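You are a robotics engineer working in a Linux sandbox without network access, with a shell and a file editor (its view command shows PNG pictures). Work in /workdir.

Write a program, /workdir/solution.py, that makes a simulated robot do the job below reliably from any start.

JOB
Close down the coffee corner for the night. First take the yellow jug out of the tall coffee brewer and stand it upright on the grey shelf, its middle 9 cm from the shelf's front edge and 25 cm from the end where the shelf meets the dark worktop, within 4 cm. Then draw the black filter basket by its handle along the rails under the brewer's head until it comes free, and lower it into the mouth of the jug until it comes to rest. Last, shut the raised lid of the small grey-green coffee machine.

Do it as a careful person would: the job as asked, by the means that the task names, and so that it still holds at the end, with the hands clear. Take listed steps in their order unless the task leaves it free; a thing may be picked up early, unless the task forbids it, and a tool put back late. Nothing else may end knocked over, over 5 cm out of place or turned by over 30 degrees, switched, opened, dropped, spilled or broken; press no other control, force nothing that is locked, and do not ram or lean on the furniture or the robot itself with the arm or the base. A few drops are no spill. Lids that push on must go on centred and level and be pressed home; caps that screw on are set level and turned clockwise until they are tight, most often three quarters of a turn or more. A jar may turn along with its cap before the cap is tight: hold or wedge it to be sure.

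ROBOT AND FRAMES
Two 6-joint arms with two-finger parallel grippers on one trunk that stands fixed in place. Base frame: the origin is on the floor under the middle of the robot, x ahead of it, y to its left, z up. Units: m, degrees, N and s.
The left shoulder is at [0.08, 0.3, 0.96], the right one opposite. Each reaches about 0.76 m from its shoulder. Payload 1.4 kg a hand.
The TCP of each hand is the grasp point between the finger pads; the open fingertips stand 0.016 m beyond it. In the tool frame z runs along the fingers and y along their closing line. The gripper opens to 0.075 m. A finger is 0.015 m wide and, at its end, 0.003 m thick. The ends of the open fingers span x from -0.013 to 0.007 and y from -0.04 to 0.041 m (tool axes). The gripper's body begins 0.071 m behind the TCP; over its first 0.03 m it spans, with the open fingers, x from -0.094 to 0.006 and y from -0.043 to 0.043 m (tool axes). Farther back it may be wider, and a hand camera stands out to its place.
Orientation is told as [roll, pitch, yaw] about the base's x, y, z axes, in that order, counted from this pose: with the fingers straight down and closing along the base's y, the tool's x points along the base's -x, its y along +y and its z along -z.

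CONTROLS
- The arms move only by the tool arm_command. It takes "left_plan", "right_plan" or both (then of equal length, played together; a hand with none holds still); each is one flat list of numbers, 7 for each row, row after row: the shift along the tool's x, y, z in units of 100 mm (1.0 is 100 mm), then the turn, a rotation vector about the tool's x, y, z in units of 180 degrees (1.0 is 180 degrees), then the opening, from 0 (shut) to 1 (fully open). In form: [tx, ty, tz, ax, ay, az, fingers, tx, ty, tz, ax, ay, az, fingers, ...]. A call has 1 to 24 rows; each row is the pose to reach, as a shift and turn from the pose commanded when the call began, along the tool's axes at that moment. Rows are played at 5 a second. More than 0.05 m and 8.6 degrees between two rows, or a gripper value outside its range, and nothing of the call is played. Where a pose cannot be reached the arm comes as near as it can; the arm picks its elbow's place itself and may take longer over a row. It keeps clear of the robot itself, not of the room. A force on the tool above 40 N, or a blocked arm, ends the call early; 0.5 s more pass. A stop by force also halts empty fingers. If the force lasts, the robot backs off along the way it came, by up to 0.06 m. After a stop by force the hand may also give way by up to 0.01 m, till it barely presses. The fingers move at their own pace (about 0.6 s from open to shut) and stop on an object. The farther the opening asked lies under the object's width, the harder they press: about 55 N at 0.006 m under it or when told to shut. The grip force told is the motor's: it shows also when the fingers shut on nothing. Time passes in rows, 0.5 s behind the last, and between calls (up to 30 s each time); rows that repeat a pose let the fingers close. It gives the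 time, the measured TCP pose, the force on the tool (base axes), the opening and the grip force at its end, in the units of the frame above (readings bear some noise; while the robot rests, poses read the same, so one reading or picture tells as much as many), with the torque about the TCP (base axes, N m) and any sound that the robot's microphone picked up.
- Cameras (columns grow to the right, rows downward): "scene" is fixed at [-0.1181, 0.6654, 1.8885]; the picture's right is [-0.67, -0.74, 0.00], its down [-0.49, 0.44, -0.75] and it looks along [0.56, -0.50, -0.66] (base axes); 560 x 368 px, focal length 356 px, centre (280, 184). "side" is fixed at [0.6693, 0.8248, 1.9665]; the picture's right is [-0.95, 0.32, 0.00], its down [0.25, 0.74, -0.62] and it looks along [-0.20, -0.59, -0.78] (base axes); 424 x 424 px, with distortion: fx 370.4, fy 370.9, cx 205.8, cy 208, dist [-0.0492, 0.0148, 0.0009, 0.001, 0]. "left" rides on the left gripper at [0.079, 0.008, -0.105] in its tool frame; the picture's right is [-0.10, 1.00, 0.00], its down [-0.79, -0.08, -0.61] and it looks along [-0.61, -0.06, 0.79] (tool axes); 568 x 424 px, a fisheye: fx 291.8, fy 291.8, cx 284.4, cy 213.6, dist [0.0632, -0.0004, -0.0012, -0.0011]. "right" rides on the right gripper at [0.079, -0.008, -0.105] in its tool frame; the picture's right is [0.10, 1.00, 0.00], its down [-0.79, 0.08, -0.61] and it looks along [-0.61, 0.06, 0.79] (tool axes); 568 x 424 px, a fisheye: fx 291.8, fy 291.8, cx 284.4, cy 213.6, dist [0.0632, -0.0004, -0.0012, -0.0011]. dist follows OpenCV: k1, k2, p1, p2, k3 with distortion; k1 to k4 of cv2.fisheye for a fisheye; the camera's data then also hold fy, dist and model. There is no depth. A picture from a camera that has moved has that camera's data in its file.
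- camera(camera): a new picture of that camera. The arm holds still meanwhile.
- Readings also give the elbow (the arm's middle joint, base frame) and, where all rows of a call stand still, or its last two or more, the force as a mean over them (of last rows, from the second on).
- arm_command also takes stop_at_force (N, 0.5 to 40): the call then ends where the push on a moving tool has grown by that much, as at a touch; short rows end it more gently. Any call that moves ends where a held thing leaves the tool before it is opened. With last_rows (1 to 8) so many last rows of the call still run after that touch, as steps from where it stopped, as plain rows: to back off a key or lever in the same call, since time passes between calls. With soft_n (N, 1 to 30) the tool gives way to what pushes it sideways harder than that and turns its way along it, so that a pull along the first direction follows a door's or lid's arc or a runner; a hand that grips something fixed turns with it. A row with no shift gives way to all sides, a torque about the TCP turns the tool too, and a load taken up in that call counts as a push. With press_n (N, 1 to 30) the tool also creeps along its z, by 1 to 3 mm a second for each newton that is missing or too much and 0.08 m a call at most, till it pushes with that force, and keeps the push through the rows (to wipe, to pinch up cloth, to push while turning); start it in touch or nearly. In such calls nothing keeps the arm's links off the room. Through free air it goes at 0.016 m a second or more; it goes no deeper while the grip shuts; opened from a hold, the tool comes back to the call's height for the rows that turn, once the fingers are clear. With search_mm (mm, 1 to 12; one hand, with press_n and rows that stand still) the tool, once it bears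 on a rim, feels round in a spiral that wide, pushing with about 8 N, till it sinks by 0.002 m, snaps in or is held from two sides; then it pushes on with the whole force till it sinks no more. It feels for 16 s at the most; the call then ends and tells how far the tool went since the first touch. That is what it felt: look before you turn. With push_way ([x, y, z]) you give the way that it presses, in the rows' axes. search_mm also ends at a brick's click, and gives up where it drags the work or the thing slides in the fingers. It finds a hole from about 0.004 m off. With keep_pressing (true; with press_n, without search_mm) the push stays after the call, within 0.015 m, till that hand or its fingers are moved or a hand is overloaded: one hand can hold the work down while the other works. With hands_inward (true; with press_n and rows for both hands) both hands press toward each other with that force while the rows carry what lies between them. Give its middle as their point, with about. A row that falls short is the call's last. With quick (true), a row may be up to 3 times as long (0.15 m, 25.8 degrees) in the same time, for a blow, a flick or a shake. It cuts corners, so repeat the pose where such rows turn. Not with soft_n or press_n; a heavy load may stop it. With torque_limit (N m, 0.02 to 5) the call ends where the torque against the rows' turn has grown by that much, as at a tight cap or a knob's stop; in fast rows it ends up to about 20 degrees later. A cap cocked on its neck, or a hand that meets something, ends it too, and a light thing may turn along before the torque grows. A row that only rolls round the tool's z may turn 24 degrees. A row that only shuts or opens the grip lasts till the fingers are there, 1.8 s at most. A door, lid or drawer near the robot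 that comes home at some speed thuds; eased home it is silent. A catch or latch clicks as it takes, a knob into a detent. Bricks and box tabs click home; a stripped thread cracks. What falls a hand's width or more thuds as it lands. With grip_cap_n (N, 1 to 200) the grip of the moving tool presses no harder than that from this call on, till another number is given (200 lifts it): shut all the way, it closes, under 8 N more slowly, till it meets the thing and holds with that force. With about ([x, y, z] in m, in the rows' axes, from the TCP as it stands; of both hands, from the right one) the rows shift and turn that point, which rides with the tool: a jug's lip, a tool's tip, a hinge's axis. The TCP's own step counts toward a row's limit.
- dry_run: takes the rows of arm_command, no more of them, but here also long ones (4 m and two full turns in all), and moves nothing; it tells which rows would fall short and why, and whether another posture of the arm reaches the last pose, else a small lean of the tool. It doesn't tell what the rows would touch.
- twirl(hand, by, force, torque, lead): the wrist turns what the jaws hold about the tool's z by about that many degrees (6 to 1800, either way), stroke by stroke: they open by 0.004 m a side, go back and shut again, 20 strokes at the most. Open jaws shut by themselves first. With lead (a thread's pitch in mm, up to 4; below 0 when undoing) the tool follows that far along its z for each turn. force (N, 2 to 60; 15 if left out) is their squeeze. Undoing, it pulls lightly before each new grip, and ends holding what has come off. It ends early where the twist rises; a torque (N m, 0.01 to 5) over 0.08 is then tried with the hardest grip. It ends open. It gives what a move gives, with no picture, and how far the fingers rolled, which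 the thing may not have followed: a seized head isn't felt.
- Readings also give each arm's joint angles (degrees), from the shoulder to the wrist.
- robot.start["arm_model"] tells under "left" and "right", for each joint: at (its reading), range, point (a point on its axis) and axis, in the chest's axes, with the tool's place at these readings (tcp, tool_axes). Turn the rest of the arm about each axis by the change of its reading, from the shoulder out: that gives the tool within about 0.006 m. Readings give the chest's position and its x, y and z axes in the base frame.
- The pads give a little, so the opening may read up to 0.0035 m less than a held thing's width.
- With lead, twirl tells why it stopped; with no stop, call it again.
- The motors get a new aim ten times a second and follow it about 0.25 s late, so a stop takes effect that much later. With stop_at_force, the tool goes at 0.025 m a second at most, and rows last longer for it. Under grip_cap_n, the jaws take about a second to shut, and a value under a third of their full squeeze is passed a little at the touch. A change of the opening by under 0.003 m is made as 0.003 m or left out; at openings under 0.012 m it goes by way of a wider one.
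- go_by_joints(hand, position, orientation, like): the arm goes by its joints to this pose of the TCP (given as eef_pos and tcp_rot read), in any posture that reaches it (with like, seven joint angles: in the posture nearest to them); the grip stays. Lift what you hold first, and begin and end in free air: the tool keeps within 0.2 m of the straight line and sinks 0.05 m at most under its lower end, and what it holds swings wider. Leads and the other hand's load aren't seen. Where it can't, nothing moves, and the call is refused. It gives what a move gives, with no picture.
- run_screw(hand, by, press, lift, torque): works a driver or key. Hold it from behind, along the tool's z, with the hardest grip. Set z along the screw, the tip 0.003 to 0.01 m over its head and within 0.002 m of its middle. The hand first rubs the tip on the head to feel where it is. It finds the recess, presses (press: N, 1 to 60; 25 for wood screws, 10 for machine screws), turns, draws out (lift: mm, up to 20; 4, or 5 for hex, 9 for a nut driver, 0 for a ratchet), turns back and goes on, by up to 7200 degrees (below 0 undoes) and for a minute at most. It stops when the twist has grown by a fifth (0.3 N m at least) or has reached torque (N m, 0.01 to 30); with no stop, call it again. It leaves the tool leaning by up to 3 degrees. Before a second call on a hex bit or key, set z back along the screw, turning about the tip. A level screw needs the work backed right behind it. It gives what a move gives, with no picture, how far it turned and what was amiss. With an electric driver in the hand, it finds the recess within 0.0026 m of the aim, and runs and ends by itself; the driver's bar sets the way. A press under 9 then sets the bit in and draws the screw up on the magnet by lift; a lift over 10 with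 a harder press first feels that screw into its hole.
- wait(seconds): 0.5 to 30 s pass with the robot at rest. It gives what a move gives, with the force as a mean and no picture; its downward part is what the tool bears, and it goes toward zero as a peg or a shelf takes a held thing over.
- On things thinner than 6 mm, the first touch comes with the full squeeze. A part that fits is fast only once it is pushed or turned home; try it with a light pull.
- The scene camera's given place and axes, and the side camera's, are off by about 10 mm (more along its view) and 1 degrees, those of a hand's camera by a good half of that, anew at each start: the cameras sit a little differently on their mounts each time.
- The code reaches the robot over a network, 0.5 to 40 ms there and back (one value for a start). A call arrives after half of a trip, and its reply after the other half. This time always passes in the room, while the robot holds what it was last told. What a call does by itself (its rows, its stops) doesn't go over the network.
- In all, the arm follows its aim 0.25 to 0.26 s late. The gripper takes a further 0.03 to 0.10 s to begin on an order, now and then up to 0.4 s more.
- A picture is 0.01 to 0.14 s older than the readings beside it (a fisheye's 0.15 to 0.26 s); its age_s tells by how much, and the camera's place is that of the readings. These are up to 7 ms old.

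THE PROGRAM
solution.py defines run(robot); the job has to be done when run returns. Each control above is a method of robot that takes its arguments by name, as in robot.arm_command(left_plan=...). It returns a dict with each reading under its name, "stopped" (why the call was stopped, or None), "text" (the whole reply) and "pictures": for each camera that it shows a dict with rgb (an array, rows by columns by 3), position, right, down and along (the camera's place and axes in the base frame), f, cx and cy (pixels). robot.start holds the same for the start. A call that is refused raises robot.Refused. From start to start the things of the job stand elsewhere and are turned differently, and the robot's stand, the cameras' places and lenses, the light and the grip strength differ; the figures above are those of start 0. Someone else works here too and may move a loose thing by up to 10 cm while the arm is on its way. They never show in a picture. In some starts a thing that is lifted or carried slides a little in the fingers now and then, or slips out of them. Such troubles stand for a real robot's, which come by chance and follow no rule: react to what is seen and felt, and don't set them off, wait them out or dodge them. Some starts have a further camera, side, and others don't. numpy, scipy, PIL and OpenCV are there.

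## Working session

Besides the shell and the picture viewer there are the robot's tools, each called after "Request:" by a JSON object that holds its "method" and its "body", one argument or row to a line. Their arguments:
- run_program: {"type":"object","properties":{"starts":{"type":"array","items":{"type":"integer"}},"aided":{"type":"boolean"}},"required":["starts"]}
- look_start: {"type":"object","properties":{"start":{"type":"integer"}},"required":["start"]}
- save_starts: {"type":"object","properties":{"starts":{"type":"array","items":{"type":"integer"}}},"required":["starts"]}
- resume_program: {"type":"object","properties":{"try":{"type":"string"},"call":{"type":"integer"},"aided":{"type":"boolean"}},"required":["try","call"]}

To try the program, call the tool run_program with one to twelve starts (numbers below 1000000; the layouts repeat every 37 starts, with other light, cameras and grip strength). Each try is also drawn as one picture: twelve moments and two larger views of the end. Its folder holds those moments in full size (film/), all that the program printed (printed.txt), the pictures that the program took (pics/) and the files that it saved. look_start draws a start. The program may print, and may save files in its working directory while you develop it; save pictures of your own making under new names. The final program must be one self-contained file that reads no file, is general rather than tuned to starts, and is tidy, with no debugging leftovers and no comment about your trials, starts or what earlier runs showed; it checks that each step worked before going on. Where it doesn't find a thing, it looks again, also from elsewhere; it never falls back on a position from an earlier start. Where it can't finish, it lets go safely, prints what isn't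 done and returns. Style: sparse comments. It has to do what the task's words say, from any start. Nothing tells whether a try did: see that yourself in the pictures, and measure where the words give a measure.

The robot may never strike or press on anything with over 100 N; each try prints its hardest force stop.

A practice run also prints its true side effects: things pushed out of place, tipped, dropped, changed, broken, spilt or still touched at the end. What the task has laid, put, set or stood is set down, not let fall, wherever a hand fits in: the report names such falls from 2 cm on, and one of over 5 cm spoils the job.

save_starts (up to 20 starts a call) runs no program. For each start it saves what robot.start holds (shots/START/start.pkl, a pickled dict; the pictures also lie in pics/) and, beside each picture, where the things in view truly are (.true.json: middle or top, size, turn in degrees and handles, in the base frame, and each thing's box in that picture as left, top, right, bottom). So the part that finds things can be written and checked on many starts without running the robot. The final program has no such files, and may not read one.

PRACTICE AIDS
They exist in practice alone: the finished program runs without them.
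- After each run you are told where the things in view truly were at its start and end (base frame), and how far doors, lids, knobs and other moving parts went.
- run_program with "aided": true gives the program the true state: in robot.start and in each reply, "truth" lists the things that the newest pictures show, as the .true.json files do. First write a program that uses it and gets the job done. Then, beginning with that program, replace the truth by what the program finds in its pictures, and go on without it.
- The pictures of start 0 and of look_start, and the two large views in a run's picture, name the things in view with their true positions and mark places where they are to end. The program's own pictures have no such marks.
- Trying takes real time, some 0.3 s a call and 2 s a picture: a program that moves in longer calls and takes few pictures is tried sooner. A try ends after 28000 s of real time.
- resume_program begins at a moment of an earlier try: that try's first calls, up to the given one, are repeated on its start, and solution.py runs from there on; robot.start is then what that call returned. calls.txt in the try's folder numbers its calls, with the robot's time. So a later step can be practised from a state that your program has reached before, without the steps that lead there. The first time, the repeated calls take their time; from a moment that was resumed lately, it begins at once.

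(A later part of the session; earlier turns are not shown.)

```bash
cd /workdir && cat src/a_geo.py src/d_plan.py
```

```text
"""Closes down the coffee corner: jug onto the shelf, filter basket into the jug, pad machine's lid shut.

Room coordinates have the base's axes and start at the shelf's top front corner next to the dark worktop.
"""
import copy
import itertools
from collections import namedtuple

import cv2
import numpy as np
from scipy.sparse.csgraph import dijkstra
from scipy.spatial import KDTree
from scipy.spatial.transform import Rotation

X, Y, Z = np.eye(3)
DOWN = np.diag([-1.0, 1, -1])

SHELF_HEIGHT = 0.9
WALL_Y, BREWER_Y, MACHINE_Y = -0.961, -0.805, -0.588
PLATE_Z = 0.028
JUG_R, JUG_WALL, JUG_H = 0.0665, 0.004, 0.19
LOOP_R, LOOP_LOW, LOOP_HIGH, BAR_R = 0.109, 0.045, 0.165, 0.0075
JUG_GOAL = np.array([0.09, -0.25, 0])
BASKET_HOME = np.array([0.126, BREWER_Y, 0.401])
HANDLE_BOX = (-0.148, -0.0105, -0.008), (-0.062, 0.0105, 0.008)
EARS_BOX = (-0.058, -0.0865, 0.007), (0.058, 0.0865, 0.013)
HINGE, TAB_EDGE = np.array([0.225, MACHINE_Y, 0.285]), np.array([-0.162, 0, 0.017])
LID_BOX = (-0.1417, -0.0671, 0), (0.0163, 0.0671, 0.0181)
UPPER_ARM, FOREARM, WRIST_LINK, HAND_LENGTH, HAND_OFFSET = 0.264, 0.2523, 0.0739, 0.1665, 0.0438
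FULL_OPENING = 0.075

Load = namedtuple('Load', 'names frame balls middle weight')
Grip = namedtuple('Grip', 'part way opening width merit')


class Setback(Exception):
    """A step has not worked; it may be tried again."""


def norm(v):
    return np.linalg.norm(v, axis=-1)


def unit(v):
    return v / (norm(v)[..., None] + 1e-12)


def dot(a, b):
    return np.sum(a * b, -1)


def wrap(degrees):
    return (degrees + 180) % 360 - 180


def rot(axis, degrees):
    return Rotation.from_rotvec(np.radians(degrees) * axis).as_matrix()


def heading(degrees):
    return rot(Z, degrees)[:, 0]


def bearing(v):
    return np.degrees(np.arctan2(v[..., 1], v[..., 0]))


def pose(p=(0, 0, 0), R=np.eye(3)):
    T = np.eye(4)
    T[:3, :3], T[:3, 3] = R, p
    return T


def tool(p, azimuth, dip, roll=0):
    return pose(p, rot(Z, azimuth) @ rot(Y, dip - 90) @ DOWN @ rot(Z, roll))


def shifted(T, v):
    return pose(v) @ T


def backed(T, distance):
    return T @ pose(-distance * Z)


def carry(T, points):
    return points @ T[:3, :3].T + T[:3, 3]


def inverse(T):
    return np.linalg.inv(T)


def gap(A, B):
    turn = Rotation.from_matrix(A[:3, :3].T @ B[:3, :3]).magnitude()
    return norm(A[:3, 3] - B[:3, 3]), np.degrees(turn)


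def nearest(poses, T):
    return np.argmin([np.dot(gap(T, other), (1, 0.002)) for other in poses])


def tilt(T):
    return np.degrees(np.arccos(np.clip(T[2, 2], -1, 1)))


def between(way, step=0.02, turn=5):
    """The poses along straight lines through the given ones, the first left out."""
    poses = []
    for A, B in zip(way, way[1:]):
        distance, angle = gap(A, B)
        count = max(1, int(np.ceil(max(distance / step, angle / turn))))
        share = np.arange(1, count + 1)[:, None] / count
        spin = Rotation.from_matrix(A[:3, :3].T @ B[:3, :3]).as_rotvec()
        T = np.tile(np.eye(4), (count, 1, 1))
        T[:, :3, :3] = A[:3, :3] @ Rotation.from_rotvec(share * spin).as_matrix()
        T[:, :3, 3] = A[:3, 3] + share * (B[:3, 3] - A[:3, 3])
        poses.append(T)
    return np.concatenate(poses)


def posture(base, T):
    """For many tool poses: the room left to the arm's limits (mm or degrees) and where its joints lie."""
    p, x, z = T[:, :3, 3], T[:, :3, 0], T[:, :3, 2]
    wrist = p - HAND_OFFSET * x - HAND_LENGTH * z
    out = unit((wrist - base) * [1, 1, 0])
    across = np.cross(Z, out)
    link = unit(z - dot(z, across)[:, None] * across)
    knuckle = wrist - WRIST_LINK * link
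    shoulder = base + 0.02 * out
    far, high = dot(knuckle - shoulder, out), knuckle[:, 2] - base[2]
    stretch = np.hypot(far, high)
    bend = np.arccos(np.clip((stretch ** 2 - UPPER_ARM ** 2 - FOREARM ** 2) / (2 * UPPER_ARM * FOREARM), -1, 1))
    rise = np.arctan2(high, far) + np.arctan2(FOREARM * np.sin(bend), UPPER_ARM + FOREARM * np.cos(bend))
    under = np.cross(across, link)
    pitch = wrap(np.degrees(rise - bend - np.arctan2(link[:, 2], dot(link, out))) - 13.8)
    yaw = np.degrees(np.arcsin(np.clip(dot(z, across), -1, 1)))
    roll = np.degrees(np.arctan2(dot(x, np.cross(z, under)), dot(x, under)))
    room = np.min([(UPPER_ARM + FOREARM - stretch) * 1000, 178 - np.degrees(rise), 161 - np.degrees(bend),
                   88 - abs(pitch), 88 - abs(yaw), 118 - abs(roll), (dot(wrist - base, out) - 0.035) * 500], 0)
    elbow = shoulder + UPPER_ARM * (np.cos(rise)[:, None] * out + np.sin(rise)[:, None] * Z)
    return room, dict(shoulder=shoulder, elbow=elbow, knuckle=knuckle, wrist=wrist, link=link, across=across, up=-under)


def braced(base, T, load):
    """The poses to command so that the arm sags to the given ones under a load."""
    j, raised = posture(base, T)[1], T.copy()
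    weight_at = (T @ load.frame @ [*load.middle, 1])[:, :3]
    joints = [(T[:, :3, 2], 'wrist', 10), (j['up'], 'wrist', 10), (j['across'], 'knuckle', 40), (j['across'], 'elbow', 80), (j['across'], 'shoulder', 80)]
    for axis, name, stiffness in joints:
        torque = dot(axis, np.cross(weight_at - j[name], load.weight * Z))
        spin = Rotation.from_rotvec(axis * torque[:, None] / stiffness)
        raised[:, :3, :3], raised[:, :3, 3] = spin.as_matrix() @ raised[:, :3, :3], j[name] + spin.apply(raised[:, :3, 3] - j[name])
    return raised


def beads(a, b, count, radius):
    return np.c_[np.linspace(a, b, count), np.full(count, radius)]


def finger_balls(opening):
    parts = []
    for sign in (1, -1):
        def at(x, y, z):
            return x, sign * (opening / 2 + y), z
        parts += [beads(at(0.005, 0.001, 0.015), at(0.005, 0.001, -0.05), 9, 0.0015),
                  beads(at(-0.008, 0.001, 0.015), at(-0.046, 0.001, -0.042), 7, 0.0015),
                  beads(at(0.005, 0.005, -0.015), at(0.005, 0.02, -0.052), 5, 0.002)]
    return np.concatenate(parts)


def palm_balls(opening):
    parts = [beads((-0.044, 0, -0.095), (-0.044, 0, -0.17), 4, 0.031), beads((-0.082, 0, -0.08), (-0.082, 0, -0.088), 2, 0.014),
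             beads((0.02, 0, -0.11), (0.06, 0, -0.11), 3, 0.008), beads((0.088, -0.006, -0.11), (0.088, 0.006, -0.11), 2, 0.02)]
    for y, z in [(0, -0.067), (0.02, -0.067), (0.037, -0.067), (opening / 2 + 0.016, -0.058)]:
        parts += [beads((0, sign * y, z), (-0.088, sign * y, z), 6, 0.007) for sign in {1, -1 if y else 1}]
    return np.concatenate(parts)


def placed(T, balls):
    centres = np.einsum('nij,mj->nmi', T[:, :3, :3], balls[:, :3]) + T[:, None, :3, 3]
    return np.concatenate([centres, np.broadcast_to(balls[:, 3:], centres.shape[:2] + (1,))], -1)


def arm_balls(joints):
    j, balls = joints, []
    for a, b, count, radius in (('shoulder', 'elbow', 5, 0.045), ('elbow', 'knuckle', 8, 0.04), ('knuckle', 'wrist', 3, 0.034)):
        balls += [(j[a] + share * (j[b] - j[a]), radius) for share in np.linspace(0, 1, count, endpoint=False)]
    balls.append((j['wrist'] + 0.062 * j['up'], 0.036))
    for angle in np.arange(10) * np.pi / 5:
        balls.append((j['wrist'] + 0.089 * j['up'] + 0.028 * (np.cos(angle) * j['link'] + np.sin(angle) * j['across']), 0.008))
    return np.stack([np.c_[centre, np.full(len(centre), radius)] for centre, radius in balls], 1)


def basket_load(grip):
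    parts = [beads((-0.053, y, 0.008), (0.053, y, 0.008), 4, 0.007) for y in (-0.082, 0.082)]
    for angle in range(0, 360, 30):
        parts.append(beads(0.022 * heading(angle) - 0.063 * Z, 0.057 * heading(angle) + 0.007 * Z, 3, 0.008))
    return Load(('basket',), inverse(grip), np.concatenate(parts), (-0.02, 0, -0.02), 2.2)


def jug_load(grip, basket=None):
    parts = [beads((LOOP_R, 0, LOOP_LOW), (LOOP_R, 0, LOOP_HIGH), 5, BAR_R)]
    for angle in range(0, 360, 20):
        side = (JUG_R - 0.008) * heading(angle)
        parts.append(beads(side + 0.008 * Z, side + (JUG_H - 0.008) * Z, 4, 0.008))
    if basket is None:
        return Load(('jug',), inverse(grip), np.concatenate(parts), (0.005, 0, 0.08), 3.1)
    parts.append(placed(basket[None], np.r_[basket_load(grip).balls, beads(-0.14 * X, -0.07 * X, 4, 0.012)])[0])
    return Load(('jug', 'basket'), inverse(grip), np.concatenate(parts), (0, 0, 0.12), 5.3)


def to_box(P, lo, hi):
    return np.sqrt(sum((P[..., k] - np.clip(P[..., k], lo[k], hi[k])) ** 2 for k in range(3)))


def to_drum(P, x, y, z0, z1, r0, r1):
    height = np.clip(P[..., 2], z0, z1)
    side = np.hypot(P[..., 0] - x, P[..., 1] - y) - r0 - (r1 - r0) * (height - z0) / (z1 - z0)
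    return np.hypot(np.maximum(side, 0), P[..., 2] - height)


def to_jug_wall(P):
    return np.hypot(np.hypot(P[..., 0], P[..., 1]) - JUG_R + JUG_WALL / 2, P[..., 2] - np.clip(P[..., 2], 0, JUG_H)) - JUG_WALL / 2


def to_jug_loop(P):
    bars = [to_box(P, (JUG_R, 0, z), (LOOP_R, 0, z)) for z in (LOOP_LOW, LOOP_HIGH)]
    return np.min(bars + [to_box(P, (LOOP_R, 0, LOOP_LOW), (LOOP_R, 0, LOOP_HIGH))], 0) - BAR_R


def to_jug(P):
    return np.minimum(to_jug_wall(P), to_jug_loop(P))


def to_basket(P):
    return np.min([to_drum(P, 0, 0, -0.071, 0.015, 0.03, 0.065), to_box(P, *HANDLE_BOX),
                   to_box(P, *EARS_BOX)], 0)


def to_lid(P):
    return np.minimum(to_box(P, *LID_BOX), to_box(P, (-0.16, -0.02, -0.015), (-0.14, 0.02, 0.012)))


def centred(y, x0, x1, half, z0, z1):
    return (x0, y - half, z0), (x1, y + half, z1)


FLOORS = [((0, WALL_Y, -0.9), (0.41, 0, 0)), ((-0.21, 0, -0.9), (0.41, 1, 0)), centred(BREWER_Y, 0.027, 0.38, 0.098, 0, PLATE_Z)]
BLOCKS = [((0.008, -1.5, -0.9), (1, WALL_Y, 1.5)),
          ((0.012, WALL_Y, 0.05), (0.12, -0.95, 0.14)), ((0.048, WALL_Y, 0.01), (0.092, -0.925, 0.125)),
          centred(BREWER_Y, 0.22, 0.38, 0.099, 0, 0.45), centred(BREWER_Y, 0.027, 0.38, 0.101, 0.43, 0.56),
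          centred(BREWER_Y + 0.085, 0.049, 0.22, 0.015, 0.4, 0.43), centred(BREWER_Y - 0.085, 0.049, 0.22, 0.015, 0.4, 0.43),
          centred(BREWER_Y - 0.062, 0.018, 0.03, 0.012, 0.48, 0.504),
          centred(MACHINE_Y, 0.08, 0.35, 0.069, 0.165, 0.268), centred(MACHINE_Y, 0.071, 0.08, 0.012, 0.188, 0.212),
          centred(MACHINE_Y, 0.19, 0.35, 0.069, 0, 0.27), centred(MACHINE_Y, 0.067, 0.35, 0.075, 0, 0.022),
          centred(MACHINE_Y, 0.1, 0.17, 0.025, 0.14, 0.17)]
DRUMS = [(0.275, -0.407, 0, 0.41, 0.076, 0.076), (0.173, -0.461, 0.08, 0.27, 0.015, 0.015), (0.325, -0.27, 0, 0.255, 0.053, 0.053)]


def to_floors(P):
    return np.min([to_box(P, *box) for box in FLOORS], 0)


def to_furniture(P):
    distance, near = np.full(P.shape[:-1], 0.1), P[..., 0] > -0.09
    Q = np.asfortranarray(P[near])
    distance[near] = np.min([to_box(Q, *box) for box in BLOCKS] + [to_drum(Q, *drum) for drum in DRUMS], 0)
    return distance


def lid_pose(angle):
    return pose(HINGE, rot(Y, angle))


def in_rails(basket):
    return pose((min(basket[0, 3], BASKET_HOME[0]), *BASKET_HOME[1:]))


def clearance(balls, distance, frame=np.eye(4)):
    return (distance(carry(inverse(frame), balls[..., :3])) - balls[..., 3]).min(-1)


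from c_hand import *

TURNS = np.arange(-150, 151, 10)


def loop_grips(deep):
    """Grips on the upright bar of the jug's handle, in the jug's frame: deep ones, or with the fingertips only."""
    asides = range(-110, 111, 10) if deep else [sign * aside for aside in range(90, 121, 4) for sign in (1, -1)]
    for aside, dip, height in itertools.product(asides, (0, 10, 20), (0.125, 0.09)):
        T = tool((LOOP_R, 0, height), 180 + aside, dip) @ pose((0.006 if deep else -0.006) * Z)
        way, opening = [backed(T, 0.08), T], 0.05 if abs(aside) < 50 else 0.038 if deep else 0.03
        poses = between(way, 0.01)
        room = clearance(placed(poses, np.r_[palm_balls(opening), finger_balls(opening)]), to_jug).min()
        if room > (0.002 if deep else -0.002):
            yield Grip('loop', way, opening, (0.011, 0.019), min(room, 0.008) + 0.1 * height - 0.0001 * dip - 0.005 * (not deep))


def rim_grips():
    """Slanting pinches on the jug's wall, good enough to turn it where it stands. The steeper, the firmer."""
    for angle, side, (dip, merit) in itertools.product(range(0, 360, 10), (1, -1), ((15, -0.02), (20, 0), (25, 0.005), (35, 0.01))):
        s, c = np.sin(np.radians(dip)), np.cos(np.radians(dip))
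        depth, azimuth = 0.05 * s, angle - 90 * side
        tip, rear = 0.016 * c + 0.008 * s, 0.016 * c - 0.006 * s - depth * c / s
        radius = (JUG_R + np.sqrt((JUG_R - JUG_WALL) ** 2 - (tip - rear) ** 2 / 4)) / 2
        T = tool(radius * heading(angle) - (tip + rear) / 2 * heading(azimuth) + (JUG_H - depth + 0.016 * s + 0.006 * c) * Z, azimuth, dip)
        if clearance(placed(T[None], finger_balls(0.036)), to_jug_loop)[0] > 0.015:
            yield Grip('rim', [shifted(backed(T, 0.09), 0.01 * Z), shifted(backed(T, 0.03), 0.007 * Z), T], 0.036, (0.003, 0.02), merit)


def basket_grips():
    """Grips on the basket's handle, in the basket's frame: from both sides, or from above and below."""
    poses = [(tool((-0.119, 0, -0.002), 0, dip), 0.002 - 0.0001 * abs(dip - 5)) for dip in range(-20, 21, 5)]
    poses += [(tool((-0.123, 0, 0), aside, 0, roll), -0.00002 * abs(aside)) for aside in range(-60, 61, 10) for roll in (90, -90)]
    return [Grip('handle', [backed(T, 0.055), T], 0.048, (0.01, 0.028), merit) for T, merit in poses]


def strung(*corners, step=0.03):
    return between([pose(p) for p in corners], step)[:, :3, 3]


class Planner:
    """What is known of the room, and ways for the hands through it."""

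    def __init__(self, hands):
        self.hands, self.lid, self.basket, self.jug = hands, 60, pose(BASKET_HOME), None

    def other(self, hand):
        return self.hands[self.hands[0] is hand]

    def home(self, hand):
        return hand.near_base(bearing(JUG_GOAL - hand.base) + 25 if hand.side > 0 else -35)

    def leeway(self, hand, poses, opening, load=None, touching=()):
        """For each tool pose, the room to the arm's limits and the gap to the nearest obstacle."""
        room = hand.room_left(poses, load)
        gaps, usable = np.full(len(poses), -1.0), room > 0
        if not usable.any():
            return room, gaps
        own = np.concatenate(hand.balls(poses[usable], opening), 1)
        held = own[:, :0] if load is None else placed(poses[usable] @ load.frame, load.balls)
        balls = np.concatenate([own, held], 1)
        found = [clearance(own, to_floors), clearance(balls, to_furniture)]
        for name, distance, frame in (('lid', to_lid, lid_pose(self.lid)), ('basket', to_basket, self.basket), ('jug', to_jug, self.jug)):
            if frame is not None and name not in (*touching, *(load.names if load else ())):
                found.append(clearance(balls, distance, frame))
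        other = self.other(hand)
        centres = other.balls(self.home(other)[None], 0.04)[1][0, :, :3]
        found.append(clearance(balls, lambda P: KDTree(centres).query(P, distance_upper_bound=0.15)[0] - 0.045))
        gaps[usable] = np.min(found, 0)
        return room, gaps

    def route(self, hand, goal):
        """A way for an empty hand: straight if that is free, else the shortest through a web of free poses."""
        start, opening = hand.T, max(hand.opening, hand.grip)
        room, gaps = self.leeway(hand, np.array([start, goal]), opening)
        ends = np.array([start[:3, 3], goal[:3, 3]])

        def free(A, B):
            poses = between([A, B], 0.015, 6)
            away = norm(poses[:, None, :3, 3] - ends)
            has_room, has_gap = self.leeway(hand, poses, opening)
            needed = np.minimum((gaps - 0.004 + 0.1 * away).min(1), 0.025)
            return has_room.min() > min(4, room.min() - 1) and np.all(has_gap > needed)

        if free(start, goal):
            return [goal]
        random = np.random.default_rng(0)
        line = np.concatenate([between([start, goal], 0.01)] + [[start, goal]] * 4)
        vias = [pose(T[:3, 3] + scale * random.normal(0, 0.08, 3), rot(unit(random.normal(size=3)), scale * 25) @ T[:3, :3])
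                for T, scale in zip(random.choice(line, 1500), random.uniform(0.15, 1.5, 1500))]
        vias = np.array([hand.near_base(azimuth) for azimuth in range(-80, 81, 10)] + vias)
        has_room, has_gap = self.leeway(hand, vias, opening)
        nodes = np.concatenate([[start, goal], vias[(has_room > 10) & (has_gap > 0.03)][:250]])
        features = np.c_[nodes[:, :3, 3], 0.12 * nodes[:, :3, :3].reshape(-1, 9)]
        lengths, checked = norm(features[:, None] - features) ** 2 + 0.015, set()
        for _ in range(300):
            came, path = dijkstra(lengths, indices=1, return_predecessors=True)[1], [0]
            while path[-1] > 1 or len(path) == 1:
                path.append(came[path[-1]])
            if path[-1] < 0:
                break
            for a, b in set(zip(path, path[1:])) - checked:
                if free(nodes[a], nodes[b]):
                    checked.add((a, b))
                else:
                    lengths[a, b] = lengths[b, a] = np.inf
            if checked.issuperset(zip(path, path[1:])):
                return list(nodes[path[1:]])
        raise Setback(f'the {hand.name} hand has no free way')

    def usable_grips(self, name, grips, least, count):
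        """For each hand, the best grips that it can take where the thing is now, as (score, hand, grip)."""
        choices = []
        for hand in self.hands:
            found = []
            for grip in grips:
                ends = getattr(self, name) @ np.array(grip.way)
                if hand.room_left(ends).min() > 8:
                    room, gaps = self.leeway(hand, between([ends[0], *ends], 0.02), grip.opening, touching=(name,))
                    if room.min() > 8 and gaps.min() > least:
                        found.append((min(gaps.min(), 0.02) + 0.0003 * min(room.min(), 25) + grip.merit, hand, grip))
            choices += sorted(found, key=lambda choice: -choice[0])[:count]
        return choices

    def strain(self, hand, poses, opening, load=None, touching=()):
        room, gaps = self.leeway(hand, poses, opening, load, touching)
        strain = np.maximum(1 - gaps / 0.025, 0) ** 2 + np.maximum(1 - room / 25, 0) ** 2
        return np.where((room > 5) & (gaps > 0.002), strain, np.inf)

    def steer(self, hand, grip, load, yaw, places, final_cost):
        """Takes a held thing upright through the places, turning it as the arm needs; gives the cost and its poses."""
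        def turned(spots):
            frames = np.tile(np.array([pose(R=rot(Z, yaw + turn)) for turn in TURNS]), (len(spots), 1, 1))
            frames[:, :3, 3] = np.repeat(spots, len(TURNS), 0)
            return frames

        ending = final_cost(yaw + TURNS) + self.strain(hand, turned(places[-1:]) @ grip.way[0], grip.opening, touching=load.names)
        if np.isinf(ending.min()):
            return np.inf, None
        spots, index = np.unique(places, axis=0, return_inverse=True)
        strains = self.strain(hand, turned(spots) @ inverse(load.frame), 0.02, load).reshape(len(spots), -1)
        total, came = np.where(TURNS == 0, 0, np.inf), []
        for costs in (strains / np.bincount(index.ravel())[:, None] ** 0.5)[index.ravel()]:
            options = np.array([np.r_[np.inf, total[:-1]] + 0.02, total, np.r_[total[1:], np.inf] + 0.02])
            total = options.min(0) + costs
            came.append(options.argmin(0) - 1)
        total = total + ending
        if np.isinf(total.min()):
            return np.inf, None
        ks = [total.argmin()]
        for steps in came[::-1]:
            ks.append(ks[-1] + steps[ks[-1]])
        turns = np.convolve(np.pad(TURNS[ks[::-1]], 1, 'edge'), np.ones(3) / 3, 'valid')[1:]
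        return total.min(), [pose(place, rot(Z, yaw + turn)) for place, turn in zip(places, turns)]

    def best_carry(self, name, choices, make_load, places, final_cost=np.zeros_like):
        """Of the (score, hand, grip) choices, the one with the cheapest carry: the cost, hand, grip and the thing's poses."""
        best, yaw = (np.inf, None, None, None), bearing(getattr(self, name)[:3, 0])
        for score, hand, grip in choices:
            cost, frames = self.steer(hand, grip, make_load(grip.way[-1]), yaw, places, final_cost)
            if cost - 200 * score < best[0]:
                best = cost - 200 * score, hand, grip, frames
        return best
```

```bash
cd /workdir && cat src/b_see.py
```

```text
from a_geo import *


class Camera:
    def __init__(self, picture, T=None):
        self.rgb = np.asarray(picture['rgb'])
        self.focal = np.array([picture['f'], picture.get('fy', picture['f'])])
        self.centre = np.array([picture['cx'], picture['cy']])
        self.fisheye = picture.get('model') == 'fisheye'
        self.dist = np.array(picture.get('dist', [0] * 5), float)
        axes = Rotation.from_matrix(np.array([picture['right'], picture['down'], picture['along']]).T).as_matrix()
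        self.T = pose(picture['position'], axes) if T is None else T
        self.blind = np.zeros(self.rgb.shape[:2], np.uint8)
        red, green, blue = cv2.split(cv2.GaussianBlur(self.rgb.astype(np.float32), (0, 0), 0.7))
        self.grey = (red + green + blue) / 3
        self.gold = np.maximum(np.minimum(red, 1.5 * green) - 1.6 * blue, 0)
        self.purity = self.gold / (red + 25)
        self.yellow = np.clip((self.purity - 0.25) / 0.2, 0, 1)

    @property
    def eye(self):
        return self.T[:3, 3]

    def at(self, T):
        other = copy.copy(self)
        other.T = T
        return other

    def within(self, frame):
        return self.at(inverse(frame) @ self.T)

    def nudged(self, step, about):
        return self.at(pose(about + step[:3], Rotation.from_rotvec(step[3:]).as_matrix()) @ pose(-about) @ self.T)

    def project(self, points):
        q, k = (points - self.eye) @ self.T[:3, :3], self.dist
        if self.fisheye:
            r = np.hypot(q[..., 0], q[..., 1]) + 1e-12
            angle = np.arctan2(r, q[..., 2])
            a2 = np.minimum(angle, 1.4) ** 2
            xy = q[..., :2] * (angle * (1 + a2 * (k[0] + a2 * (k[1] + a2 * (k[2] + a2 * k[3])))) / r)[..., None]
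        else:
            x, y = np.moveaxis(q[..., :2] / np.maximum(q[..., 2:], 1e-3), -1, 0)
            r2 = np.minimum(x * x + y * y, 1.5)
            g = 1 + r2 * (k[0] + r2 * (k[1] + r2 * k[4]))
            xy = np.stack([x * g + 2 * k[2] * x * y + k[3] * (r2 + 2 * x * x), y * g + k[2] * (r2 + 2 * y * y) + 2 * k[3] * x * y], -1)
        return xy * self.focal + self.centre

    def pick(self, image, uv):
        return image[np.clip(uv[..., 1], 0, image.shape[0] - 1).astype(int), np.clip(uv[..., 0], 0, image.shape[1] - 1).astype(int)]

    def shows(self, uv):
        return np.all((uv > 3) & (uv < np.array(self.blind.shape[::-1]) - 4), -1) & (self.pick(self.blind, uv) == 0)

    def blot(self, corners):
        """Takes a convex body out of what the picture is trusted for."""
        share = np.linspace(0, 1, 7)[:, None, None, None]
        points = (corners[:, None] * share + corners[None] * (1 - share)).reshape(-1, 3)
        points = points[unit(points - self.eye) @ self.T[:3, 2] > 0.1]
        if len(points):
            hull = cv2.convexHull(self.project(points).astype(np.int32))
            self.blind = self.blind.copy()
            cv2.fillConvexPoly(self.blind, hull, 1)
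            cv2.polylines(self.blind, [hull], True, 1, 8)

    def sensitivity(self, points, about):
        uv = self.project(points)
        return np.stack([(self.nudged(1e-4 * e, about).project(points) - uv) / 1e-4 for e in np.eye(6)], -1)


class Shape:
    """Edges to look for in a picture, with the solids that hide them. Shade is 1 for light, -1 for dark, 0 for either.

    Of a plain shape, which is all of one colour, only the silhouette counts.
    """
    CORNER, MARK, LEFT, RIGHT = range(4)

    def __init__(self, step, plain=False):
        self.step, self.plain, self.edges, self.boxes, self.drums, self.screen = step, plain, np.zeros((0, 15)), [], [], None

    def add(self, points, along, a, b, radius, shade, kind):
        columns = [np.broadcast_to(v, points.shape) for v in (points, along, a, b)]
        self.edges = np.r_[self.edges, np.column_stack(columns + [np.broadcast_to(v, len(points)) for v in (radius, shade, kind)])]

    def shares(self, length):
        count = max(2, round(length / self.step))
        return (np.arange(count) + 0.5) / count

    def line(self, p, q, a, shade, b=None, radius=0, sparse=1):
        p, q = np.array(p, float), np.array(q, float)
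        points = p + (q - p) * self.shares(norm(q - p) / sparse)[:, None]
        self.add(points, unit(q - p), a, a if b is None else b, radius, shade, self.MARK if b is None else self.CORNER)

    def rod(self, p, q, radius, shade):
        points = p + np.subtract(q, p) * self.shares(norm(np.subtract(q, p)))[:, None]
        for kind in (self.LEFT, self.RIGHT):
            self.add(points, unit(np.subtract(q, p)), 0, 0, radius, shade, kind)

    def block(self, lo, hi, frame=np.eye(4), inset=0.0015):
        self.boxes.append((inverse(frame), np.add(lo, inset), np.subtract(hi, inset)))

    def box(self, lo, hi, shade, radius=0, frame=np.eye(4)):
        centre, half, R = carry(frame, np.add(lo, hi) / 2), np.subtract(hi, lo) / 2 - radius, frame[:3, :3]
        for i, u, v in itertools.product(range(3), (-1, 1), (-1, 1)):
            j, k = (i + 1) % 3, (i + 2) % 3
            middle = centre + u * half[j] * R[:, j] + v * half[k] * R[:, k]
            if half[i] > 0.004:
                self.line(middle - half[i] * R[:, i], middle + half[i] * R[:, i], u * R[:, j], shade, v * R[:, k], radius)
        self.block(lo, hi, frame, 0.0015 + 0.3 * radius)

    def ring(self, centre, size, axis, shade, face=None, radius=0, facing=None):
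        angles = 2 * np.pi * self.shares(max(2 * np.pi * size, 12 * self.step))[:, None]
        first = unit(np.cross(axis, [0.1, 1, 0.2]))
        out = np.cos(angles) * first + np.sin(angles) * np.cross(axis, first)
        a = out if facing is None else facing
        self.add(centre + (size - radius) * out, np.cross(axis, out), a, a if face is None else face, radius, shade,
                 self.MARK if face is None else self.CORNER)

    def drum(self, x, y, z0, z1, r0, r1, shade, foot=False, top=False, radius=0):
        share = self.shares(z1 - z0)
        for kind in (self.LEFT, self.RIGHT):
            self.add([x, y, z0] + (z1 - z0) * share[:, None] * Z, Z, (r1 - r0) / (z1 - z0) * X, 0, r0 + (r1 - r0) * share, shade, kind)
        if foot:
            self.ring((x, y, z0 + radius), r0, Z, shade, -Z, radius)
        if top:
            self.ring((x, y, z1 - radius), r1, Z, shade, Z, radius)
        self.drums.append((x, y, z0 + 0.002 + 0.6 * radius, z1 - 0.002, r0 - 0.002, r1 - 0.002))

    def behind(self, jug=None, basket=None):
        """Lets the jug and the basket, at these poses, hide a part of the shape."""
        self.screen = Shape(1)
        if jug is not None:
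            x, y, z = carry(jug, JUG_H * Z)
            self.screen.drums.append((x, y, z - JUG_H, z + 0.003, JUG_R + 0.004, JUG_R + 0.004))
        if basket is not None:
            x, y, z = basket[:3, 3]
            self.screen.drums.append((x, y, z - 0.074, z + 0.016, 0.032, 0.069))
            for box in (HANDLE_BOX, EARS_BOX):
                self.screen.block(*box, basket, -0.003)
        return self

    def hidden(self, eye, points):
        ray = points - eye
        reach, hidden = np.inf if self.plain else 1 - 0.004 / norm(ray), np.zeros(ray.shape[:-1], bool)
        for frame, lo, hi in self.boxes:
            start, d = carry(frame, eye), ray @ frame[:3, :3].T + 1e-12
            t0, t1 = (lo - start) / d, (hi - start) / d
            enter, leave = np.minimum(t0, t1).max(-1), np.maximum(t0, t1).min(-1)
            hidden |= (enter < leave) & (leave > 0) & (enter < reach)
        for x, y, z0, z1, r0, r1 in self.drums:
            start, flat, rise = eye[:2] - [x, y], ray[..., :2], ray[..., 2] + 1e-12
            t0, t1 = (z0 - eye[2]) / rise, (z1 - eye[2]) / rise
            enter, leave = np.maximum(np.minimum(t0, t1), 0), np.minimum(np.maximum(t0, t1), reach)
            t = np.clip(-(flat @ start) / (dot(flat, flat) + 1e-12), enter, leave)
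            hidden |= (enter < leave) & (norm(start + t[..., None] * flat) < r0 + (r1 - r0) * (eye[2] + t * rise - z0) / (z1 - z0))
        return hidden | self.screen.hidden(eye, points) if self.screen else hidden

    def seen(self, camera):
        """The visible outline: points, their pixels, outward normals in the picture and shades."""
        core, along, a, b = np.split(self.edges[:, :12], 4, 1)
        radius, shade, kind = self.edges[:, 12:].T
        ray, curved = core - camera.eye, kind >= self.LEFT
        out = unit(np.cross(along, ray))
        out *= np.where(curved, np.where(kind == self.LEFT, 1, -1), np.sign(dot(out, a + b)))[:, None]
        flat = ray - dot(ray, along)[:, None] * along
        lean = np.clip(radius / (norm(flat) + 1e-9), 0, 0.9)[:, None]
        out = out * np.sqrt(1 - lean ** 2) - unit(flat) * lean
        points, along = core + radius[:, None] * out, along + (curved * a[:, 0])[:, None] * out
        uv = camera.project(points)
        tangent = camera.project(points + 0.002 * along) - uv
        normal = unit(tangent[:, ::-1] * [-1, 1])
        normal *= np.sign(dot(normal, camera.project(points + 0.002 * out) - uv))[:, None]
        good = (kind != self.CORNER) | ((dot(out, a) > 0) & (dot(out, b) > 0))
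        good &= camera.shows(uv) & (unit(ray) @ camera.T[:3, 2] > 0.3) & (norm(tangent) * norm(ray) > 0.0005 * camera.focal[0])
        good[good] = ~self.hidden(camera.eye, points[good])
        return points[good], uv[good], normal[good], shade[good]


def find_edges(image, uv, normal, shade, reach):
    """Along each normal, how far off the likeliest edge is and how clear it is."""
    steps = np.arange(-reach - 2, reach + 3)
    profile = 0
    for aside in (-1.5, 0, 1.5):
        grid = (uv[:, None] + steps[:, None] * normal[:, None] + aside * normal[:, None, ::-1] * [-1, 1] - 0.5).astype(np.float32)
        profile = profile + cv2.remap(image, grid[..., 0], grid[..., 1], cv2.INTER_LINEAR, borderMode=cv2.BORDER_REPLICATE) / 3
    drop = profile[:, :-2] - profile[:, 2:]
    drop = np.where(shade[:, None] == 0, abs(drop), drop * shade[:, None])
    contrast = drop[:, 1:-1] / (profile[:, 2:-2] + 25)
    peak = (drop[:, 1:-1] >= drop[:, :-2]) & (drop[:, 1:-1] > drop[:, 2:])
    score = np.where(peak, np.tanh(contrast / 0.25), 0) * np.exp(-0.5 * (steps[2:-2] / (0.8 * reach)) ** 2)
    row, best = np.arange(len(uv)), score.argmax(1)
    a, b, c = (drop[row, best + k] for k in range(3))
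    offset = steps[best + 2] + np.clip(0.5 * (a - c) / np.minimum(a - 2 * b + c, -1e-6), -0.5, 0.5)
    return offset, np.where(score[row, best] > 0, np.clip((contrast[row, best] - 0.04) / 0.16, 0, 1), 0)


def edge_maps(image, blur):
    gx, gy = cv2.Sobel(image, cv2.CV_32F, 1, 0) / 4, cv2.Sobel(image, cv2.CV_32F, 0, 1) / 4
    slope = np.hypot(gx, gy) + 1e-6
    strength, maps = np.clip((slope / (image + 25) - 0.04) / 0.2, 0, 1), []
    for angle in np.arange(16) * np.pi / 8:
        facing = np.clip((-gx * float(np.cos(angle)) - gy * float(np.sin(angle))) / slope, 0, 1)
        thick = cv2.dilate(strength * np.where(facing > 0.6, facing, 0) ** 12, np.ones((blur, blur), np.uint8))
        maps.append(cv2.GaussianBlur(thick, (0, 0), blur / 2 + 0.3))
    maps = np.array(maps)
    return np.concatenate([maps, np.maximum(maps[:8], maps[8:])])


def edge_support(maps, uv, normal, shade):
    k = np.round(bearing(normal) / 22.5).astype(int)
    k = np.where(shade == 0, 16 + k % 8, (k + 8 * (shade < 0)) % 16)
    u, v = np.clip(uv[..., 0], 0, maps.shape[2] - 1).astype(int), np.clip(uv[..., 1], 0, maps.shape[1] - 1).astype(int)
    return maps[k, v, u].mean(-1)


def snap(shape, camera, image, spread, about, step=np.zeros(6), reaches=(6, 4, 3, 2, 2)):
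    """Moves the camera till the shape's outline lies on the image's edges; gives the match (0 to 1) and the camera."""
    for reach in reaches:
        moved = camera.nudged(step, about)
        points, uv, normal, shade = shape.seen(moved)
        if len(points) < 12:
            return 0, camera
        offset, weight = find_edges(image, uv, normal, shade, reach)
        if image is camera.gold:  # a gleam may bleach the colour out of an edge
            place, clear = find_edges(camera.grey, uv, normal, 0 * shade, reach)
            clear *= 0.7 * np.max([camera.pick(camera.yellow, uv - depth * normal) for depth in (5, 15, 30)], 0)
            offset, weight = np.where(weight < clear, (place, clear), (offset, weight))
        J, change = np.einsum('ni,nij->nj', normal, moved.sensitivity(points, about + step[:3])), np.zeros(6)
        for _ in range(5):
            w = 0.25 * weight / (1 + ((offset - J @ change) / (0.3 * reach)) ** 2)
            change = np.linalg.solve(J.T @ (J * w[:, None]) + np.diag(spread ** -2), J.T @ (w * offset) - step / spread ** 2)
        step = step + change
    return np.mean(weight * np.exp(-0.5 * ((offset - J @ change) / 0.8) ** 2)), camera.nudged(step, about)


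def locate(shape, camera, image, spread, about, tries=4):
    """As snap, after a search through the given spread of shifts and turns."""
    spread, outline = np.array(spread, float), shape.seen(camera)
    if len(outline[0]) < 20:
        return 0, camera
    points, uv, normal, shade = (column[::len(column) // 250 + 1] for column in outline)
    J, random = camera.sensitivity(points, about), np.random.default_rng(0)
    metric = np.einsum('nia,nib->ab', J, J) / len(points)
    steps = np.r_[np.zeros((1, 6)), 1.3 * spread * random.normal(size=(6000, 6))]
    maps = {blur: edge_maps(image, blur) for blur in (9, 5, 3)}
    for blur, keep in ((9, 150), (9, 100), (5, 60), (5, 40), (3, 40)):
        moved = uv + (steps @ J.reshape(-1, 6).T).reshape(len(steps), -1, 2)
        best = steps[np.argsort(0.002 * dot(steps / spread, steps / spread) - edge_support(maps[blur], moved, normal, shade))[:keep]]
        scatter = np.linalg.cholesky(inverse(metric * 6 / blur ** 2 + np.diag((0.7 * spread) ** -2)))
        steps = np.repeat(best, 2000 // keep, 0)
        steps = np.r_[best, steps + random.normal(size=steps.shape) @ scatter.T]
    starts = []
    for step in best:
        if all((step - other) @ metric @ (step - other) > 9 for other in starts):
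            starts.append(step)
    return max((snap(shape, camera, image, spread, about, step) for step in starts[:tries]), key=lambda fit: fit[0])


def corner_shape(lid, basket_in):
    s, b, m = Shape(0.012), BREWER_Y, MACHINE_Y
    s.line((0.409, WALL_Y, 0.599), (0.409, 1, 0.599), Z, -1, sparse=3)
    s.line((0.015, WALL_Y, 0.599), (0.409, WALL_Y, 0.599), Z, -1, sparse=2)
    s.line((0.015, WALL_Y, 0), (0.015, WALL_Y, 0.599), -X, -1, sparse=2)
    s.block((0, -1.46, -1), (0.5, WALL_Y, 2), inset=0.003)
    s.line((0, 0, 0), (0.409, 0, 0), -Y, -1)
    s.line((0, WALL_Y, 0), (0, 0, 0), Z, 0, sparse=2)
    s.line((0, WALL_Y, -0.017), (0, 0, -0.017), -Z, 0, sparse=2)

    s.box(*centred(b, 0.0276, 0.38, 0.0978, 0, 0.029), -1, 0.004)
    s.box(*centred(b, 0.221, 0.38, 0.0984, 0.029, 0.43), 1, 0.003)
    s.box(*centred(b, 0.0357, 0.38, 0.0988, 0.43, 0.4483), 0, 0.002)
    s.box(*centred(b, 0.049, 0.38, 0.1009, 0.4483, 0.5447), 0, 0.003)
    s.box(*centred(b, 0.0297, 0.049, 0.1, 0.453, 0.5437), -1, 0.005)
    s.block(*centred(b, 0.036, 0.38, 0.1, 0.44, 0.555))
    s.line((0.0357, b - 0.099, 0.43), (0.0357, b + 0.099, 0.43), -Z, 1)
    s.line((0.0357, b - 0.099, 0.4483), (0.0357, b + 0.099, 0.4483), Z, 1)
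    s.ring((0.021, b - 0.062, 0.492), 0.011, X, 1)
    for sign in (1, -1):
        s.box(*centred(b + sign * 0.0847, 0.05, 0.221, 0.0148, 0.4033, 0.4035), 0)
        s.line((0.05, b + sign * 0.07, 0.4033), (0.05, b + sign * 0.0994, 0.4033), -Z, 1)
        s.line((0.05, b + sign * 0.0994, 0.4033), (0.05, b + sign * 0.0994, 0.43), sign * Y, 1)
        s.line((0.0746, m + sign * 0.0579, 0.0213), (0.186, m + sign * 0.0579, 0.0213), sign * Y, -1)
        s.line((0.19, m + sign * 0.0519, 0.03), (0.19, m + sign * 0.0519, 0.165), sign * Y, -1)
    if basket_in:
        s.drum(*BASKET_HOME[:2], 0.33, 0.4, 0.0295, 0.059, -1, foot=True)
        s.block(*HANDLE_BOX, pose(BASKET_HOME), 0)

    s.box(*centred(m, 0.0816, 0.2118, 0.0689, 0.1653, 0.2537), 1, 0.012)
    s.box(*centred(m, 0.19, 0.2605, 0.0681, 0.02, 0.2684), 1, 0.012)
    s.box(*centred(m, 0.0692, 0.35, 0.0744, 0, 0.0196), 1, 0.007)
    s.line((0.19, m - 0.052, 0.0297), (0.19, m + 0.052, 0.0297), -Z, -1)
    s.ring((0.073, m, 0.2), 0.0116, X, 1)
    s.box(*LID_BOX, -1, 0.007, lid_pose(lid))

    x, y = DRUMS[0][:2]
    s.drum(x, y, 0, 0.0237, 0.0753, 0.0753, -1, foot=True)
    s.drum(x, y, 0.0237, 0.2644, 0.075, 0.075, 0)
    s.drum(x, y, 0.2644, 0.338, 0.0753, 0.0753, -1)
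    s.drum(x, y, 0.338, 0.3677, 0.0753, 0.046, -1)
    s.drum(x, y, 0.3677, 0.4057, 0.0346, 0.0346, -1, top=True, radius=0.006)
    s.ring((x, y, 0.0237), 0.0753, Z, -1, facing=Z)
    s.ring((x, y, 0.2644), 0.0753, Z, -1, facing=-Z)
    s.drum(*DRUMS[2][:2], 0, 0.2537, 0.0514, 0.0514, 1, foot=True, top=True)
    return s


def finger_shape(side, opening):
    s = Shape(0.003)
    for sign in (1, -1):
        def at(x, y, z):
            return x, sign * (y + opening / 2) + 0.001, z
        plated = sign == side
        wide, knee, heel = (0.021, -0.0515, -0.0683) if plated else (0.023, -0.0545, -0.0624)
        outer = [at(0.0058, 0.0016, 0.016), at(0.0074, 0.0059, -0.0146), at(0.0074, wide, knee), at(0.0074, wide, heel)]
        inner = [at(0.0058, 0, 0.016), at(-0.0088, 0, 0.0155), at(-0.0473, 0, -0.0416)]
        for points, out in ((outer, sign * Y), (inner, -sign * Y - X)):
            for p, q in zip(points, points[1:]):
                s.line(p, q, out, -1)
        if plated:
            s.line(at(0.0074, -0.016, -0.0643), at(0.0074, -0.03, -0.0643), Z, -1)
        else:
            s.line(at(0.0074, wide, heel), at(-0.0176, wide, heel), -Z, -1)
    return s


def hand_parts(side, opening):
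    """Convex parts of a gripper, as corners in its tool frame."""
    middle = [(0.007, 0.0065, -0.015), (-0.028, 0, -0.015), (0.007, 0, -0.015)]
    tip = [(0.007, 0, 0.016), (0.007, 0.002, 0.016), (-0.009, 0, 0.016), (-0.009, 0.002, 0.016)]
    root = [(0.007, 0.022, -0.052), (0.007, 0.022, -0.07), (0.007, 0, -0.07), (-0.06, 0, -0.06), (-0.06, 0.022, -0.07)]
    carriage = list(itertools.product((0.008, -0.02), (-0.038, 0.022), (-0.064, -0.08)))
    parts = [(np.array(part) + opening / 2 * Y) * [1, sign, 1] for sign in (1, -1) for part in (middle + tip, middle + root)]
    return parts + [(np.array(carriage) + opening / 2 * Y) * [1, side, 1],
                    np.array(list(itertools.product((0.008, -0.09), (-0.046, 0.046), (-0.072, -0.11))))]


def camera_mount(picture, side, opening):
    """Where a hand's camera really sits, from the outline of the fingers in its picture."""
    along = unit(np.array([-0.609, -0.06 * side, 0.791]))
    down = unit(np.cross(along, [-0.098 * side, 0.995, 0]))
    camera = Camera(picture, pose((0.079, 0.008 * side, -0.105), np.array([np.cross(down, along), down, along]).T))
    return locate(finger_shape(side, opening), camera, camera.grey, [0.005] * 3 + [0.009] * 3, camera.eye)[1].T


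def find_corner(camera, around, span):
    """The match, and the room's origin in the base frame as this camera sees it."""
    shape, steps = corner_shape(60, True), np.arange(-span, span + 0.001, 0.015)
    origins = around + np.array(list(itertools.product(steps[abs(steps) < 0.16], steps, [0])))
    points, _, normal, shade = shape.seen(camera.within(pose(around)))
    support = edge_support(edge_maps(camera.grey, 9), camera.project(points + origins[:, None]), normal, shade)
    starts = []
    for origin in origins[np.argsort(-support)]:
        if len(starts) < 3 and all(norm(origin - other) > 0.04 for other in starts):
            starts.append(origin)
    middle, fits = np.array([0.1, -0.65, 0.2]), []
    for origin in starts:
        view = camera.within(pose(origin))
        match, view = locate(shape, view, view.grey, [0.015] * 6, view.eye, 2)
        fits.append((match, carry(camera.T @ inverse(view.T), middle) - middle))
    return max(fits, key=lambda fit: fit[0])


def jug_shape(loop):
    s = Shape(0.005, plain=True)
    s.drum(0, 0, 0.01, JUG_H, JUG_R, JUG_R, 1, top=True, radius=0.001)
    s.ring((0, 0, 0.008), JUG_R, Z, 1, -Z, 0.008)
    if loop:
        s.drum(LOOP_R, 0, LOOP_LOW + 0.004, LOOP_HIGH - 0.004, BAR_R, BAR_R, 1)
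        for z in (LOOP_LOW, LOOP_HIGH):
            s.rod((JUG_R + 0.003, 0, z), (LOOP_R - 0.01, 0, z), BAR_R, 1)
            s.block((JUG_R, -0.005, z - 0.005), (LOOP_R, 0.005, z + 0.005), inset=0)
    return s


def ground(points):
    on_plate = (abs(points[..., 1] - BREWER_Y) < 0.1) & (points[..., 0] > 0.027)
    return PLATE_Z * on_plate


def spot_jug(view, around, span):
    """The likeliest place of the standing jug near a given one."""
    steps = np.arange(-span, span + 0.001, 0.006)
    feet = around + np.array(list(itertools.product(steps[abs(steps) < 0.16], steps, [0])))
    feet[:, 2] = ground(feet)
    feet = feet[feet[:, 0] > 0]
    away = unit((feet - view.eye) * [1, 1, 0])
    lean = np.clip(JUG_R / norm((feet - view.eye)[:, :2]), 0, 0.9)[:, None]
    probes = [(feet - JUG_R * away, -Z), (feet + JUG_H * Z + np.sign(view.eye[2] - JUG_H - feet[:, 2:]) * JUG_R * away, Z)] * 2
    for sign, height in itertools.product((1, -1), (0.03, 0.08, 0.13, 0.18)):
        out = sign * np.cross(Z, away) * np.sqrt(1 - lean ** 2) - lean * away
        probes.append((feet + JUG_R * out + height * Z, out))
    score = 0
    for (edge, out), depth in itertools.product(probes, (0.007, 0.018)):
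        inner, outer = view.project(edge - depth * out), view.project(edge + depth * out)
        usable = view.shows(inner) & view.shows(outer)
        score = score + usable * view.pick(view.yellow, inner) * (1 - view.pick(view.yellow, outer)) / (2 * len(probes))
    return feet[score.argmax()]


def cross_bearings(sightings):
    """The place that agrees best with some (view, place) pairs, each of which is vague along its line of sight."""
    total, weighted = 0, 0
    for view, place in sightings:
        ray = (place - view.eye) * [1, 1, 0]
        weight = (np.eye(3) - 0.93 * np.outer(unit(ray), unit(ray))) / norm(ray) ** 3
        total, weighted = total + weight, weighted + weight @ place
    return np.linalg.solve(total, weighted)


def basket_shape(free):
    """In its rails, the basket's rim and ears do not stand out from the brewer's dark underside."""
    s = Shape(0.004, plain=True)
    s.drum(0, 0, -0.071, 0.013 * free, 0.0295, 0.065 if free else 0.0595, -1, foot=True, top=free)
    s.box(*HANDLE_BOX, 0, 0.003)
    (x0, y0, z0), (x1, y1, z1) = EARS_BOX
    for ear in (((x0, y0, z0), (x1, -0.064, z1)), ((x0, 0.064, z0), (x1, y1, z1))):
        if free:
            s.box(*ear, -1)
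        else:
            s.block(*ear)
    return s


def fit(shape, view, image, frame, spread, about):
    """The match, and the pose near the given one at which a thing's outline lies on the image's edges."""
    match, fitted = locate(shape, view.within(frame), image, spread, about, 2)
    return match, view.T @ inverse(fitted.T)


def fit_jug(view, jug, spread, loop=False, about=JUG_H / 2 * Z, basket=None):
    shape = jug_shape(loop).behind(basket=None if basket is None else inverse(jug) @ basket)
    return fit(shape, view, view.gold, jug, spread, about)


def fit_basket(view, basket, spread, free=True, about=np.zeros(3), jug=None):
    shape = basket_shape(free).behind(jug=None if jug is None else inverse(basket) @ jug)
    return fit(shape, view, view.grey, basket, spread, about)


def lid_angle(view, expected):
    """The lid's angle; the expected one unless another fits the picture clearly better."""
    angles, maps, scores = np.r_[expected, 0:96:2], edge_maps(view.grey, 3), []
    for angle in angles:
        shape = Shape(0.005, plain=True)
        shape.box(*LID_BOX, -1, 0.007, lid_pose(angle))
        _, uv, normal, shade = shape.seen(view)
        scores.append(len(uv) and len(uv) * (edge_support(maps, uv, normal, shade) - 0.25))
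    return angles[np.argmax(scores)] if max(scores) > scores[0] + 6 else expected


YAWS = np.arange(-180, 180, 3)


def loop_votes(view, foot, room):
    """For each turn of the jug, how well a handle there would fit thin yellow bars beside the body."""
    spots = [(LOOP_R, 0, z) for z in np.linspace(LOOP_LOW + 0.005, LOOP_HIGH - 0.005, 8)]
    spots += [(x, 0, z) for z in (LOOP_LOW, LOOP_HIGH) for x in (0.08, 0.09, 0.1)]
    points = foot + np.array([spots @ rot(Z, yaw).T for yaw in YAWS])
    across = unit(np.cross(Z, foot - view.eye))
    outward = np.sign((points - foot) @ across)[..., None] * across
    outward[:, 8:11], outward[:, 11:] = -Z, Z
    body = Shape(1, plain=True)
    body.drums.append((*foot - 0.003 * Z, foot[2] + JUG_H + 0.003, JUG_R + 0.005, JUG_R + 0.005))
    uv, next_to = view.project(points), view.project(points + 0.018 * outward)
    usable = view.shows(uv) & ~body.hidden(view.eye, points) & ~room.hidden(view.eye, points)
    contrast = np.clip((view.pick(view.purity, uv) - view.pick(view.purity, next_to)) / 0.2, 0, 1)
    votes = np.sum(usable * (2 * np.minimum(view.pick(view.yellow, uv), contrast) - 1), 1)
    return votes - np.clip(votes, 0, 3)  # a few yellow spots may be a mirror image


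def loop_bearing(votes):
    """Where the handle points: the middle of the best turns, which span the far side if it is hidden."""
    smooth = np.convolve(np.pad(votes, 2, 'wrap'), np.ones(5) / 5, 'valid')
    best = smooth > smooth.max() - 0.5
    runs = [np.cumprod(np.roll(best, -first)).sum() for first in range(len(YAWS))]
    return YAWS[np.argmax(runs)] + 1.5 * (max(runs) - 1)
```

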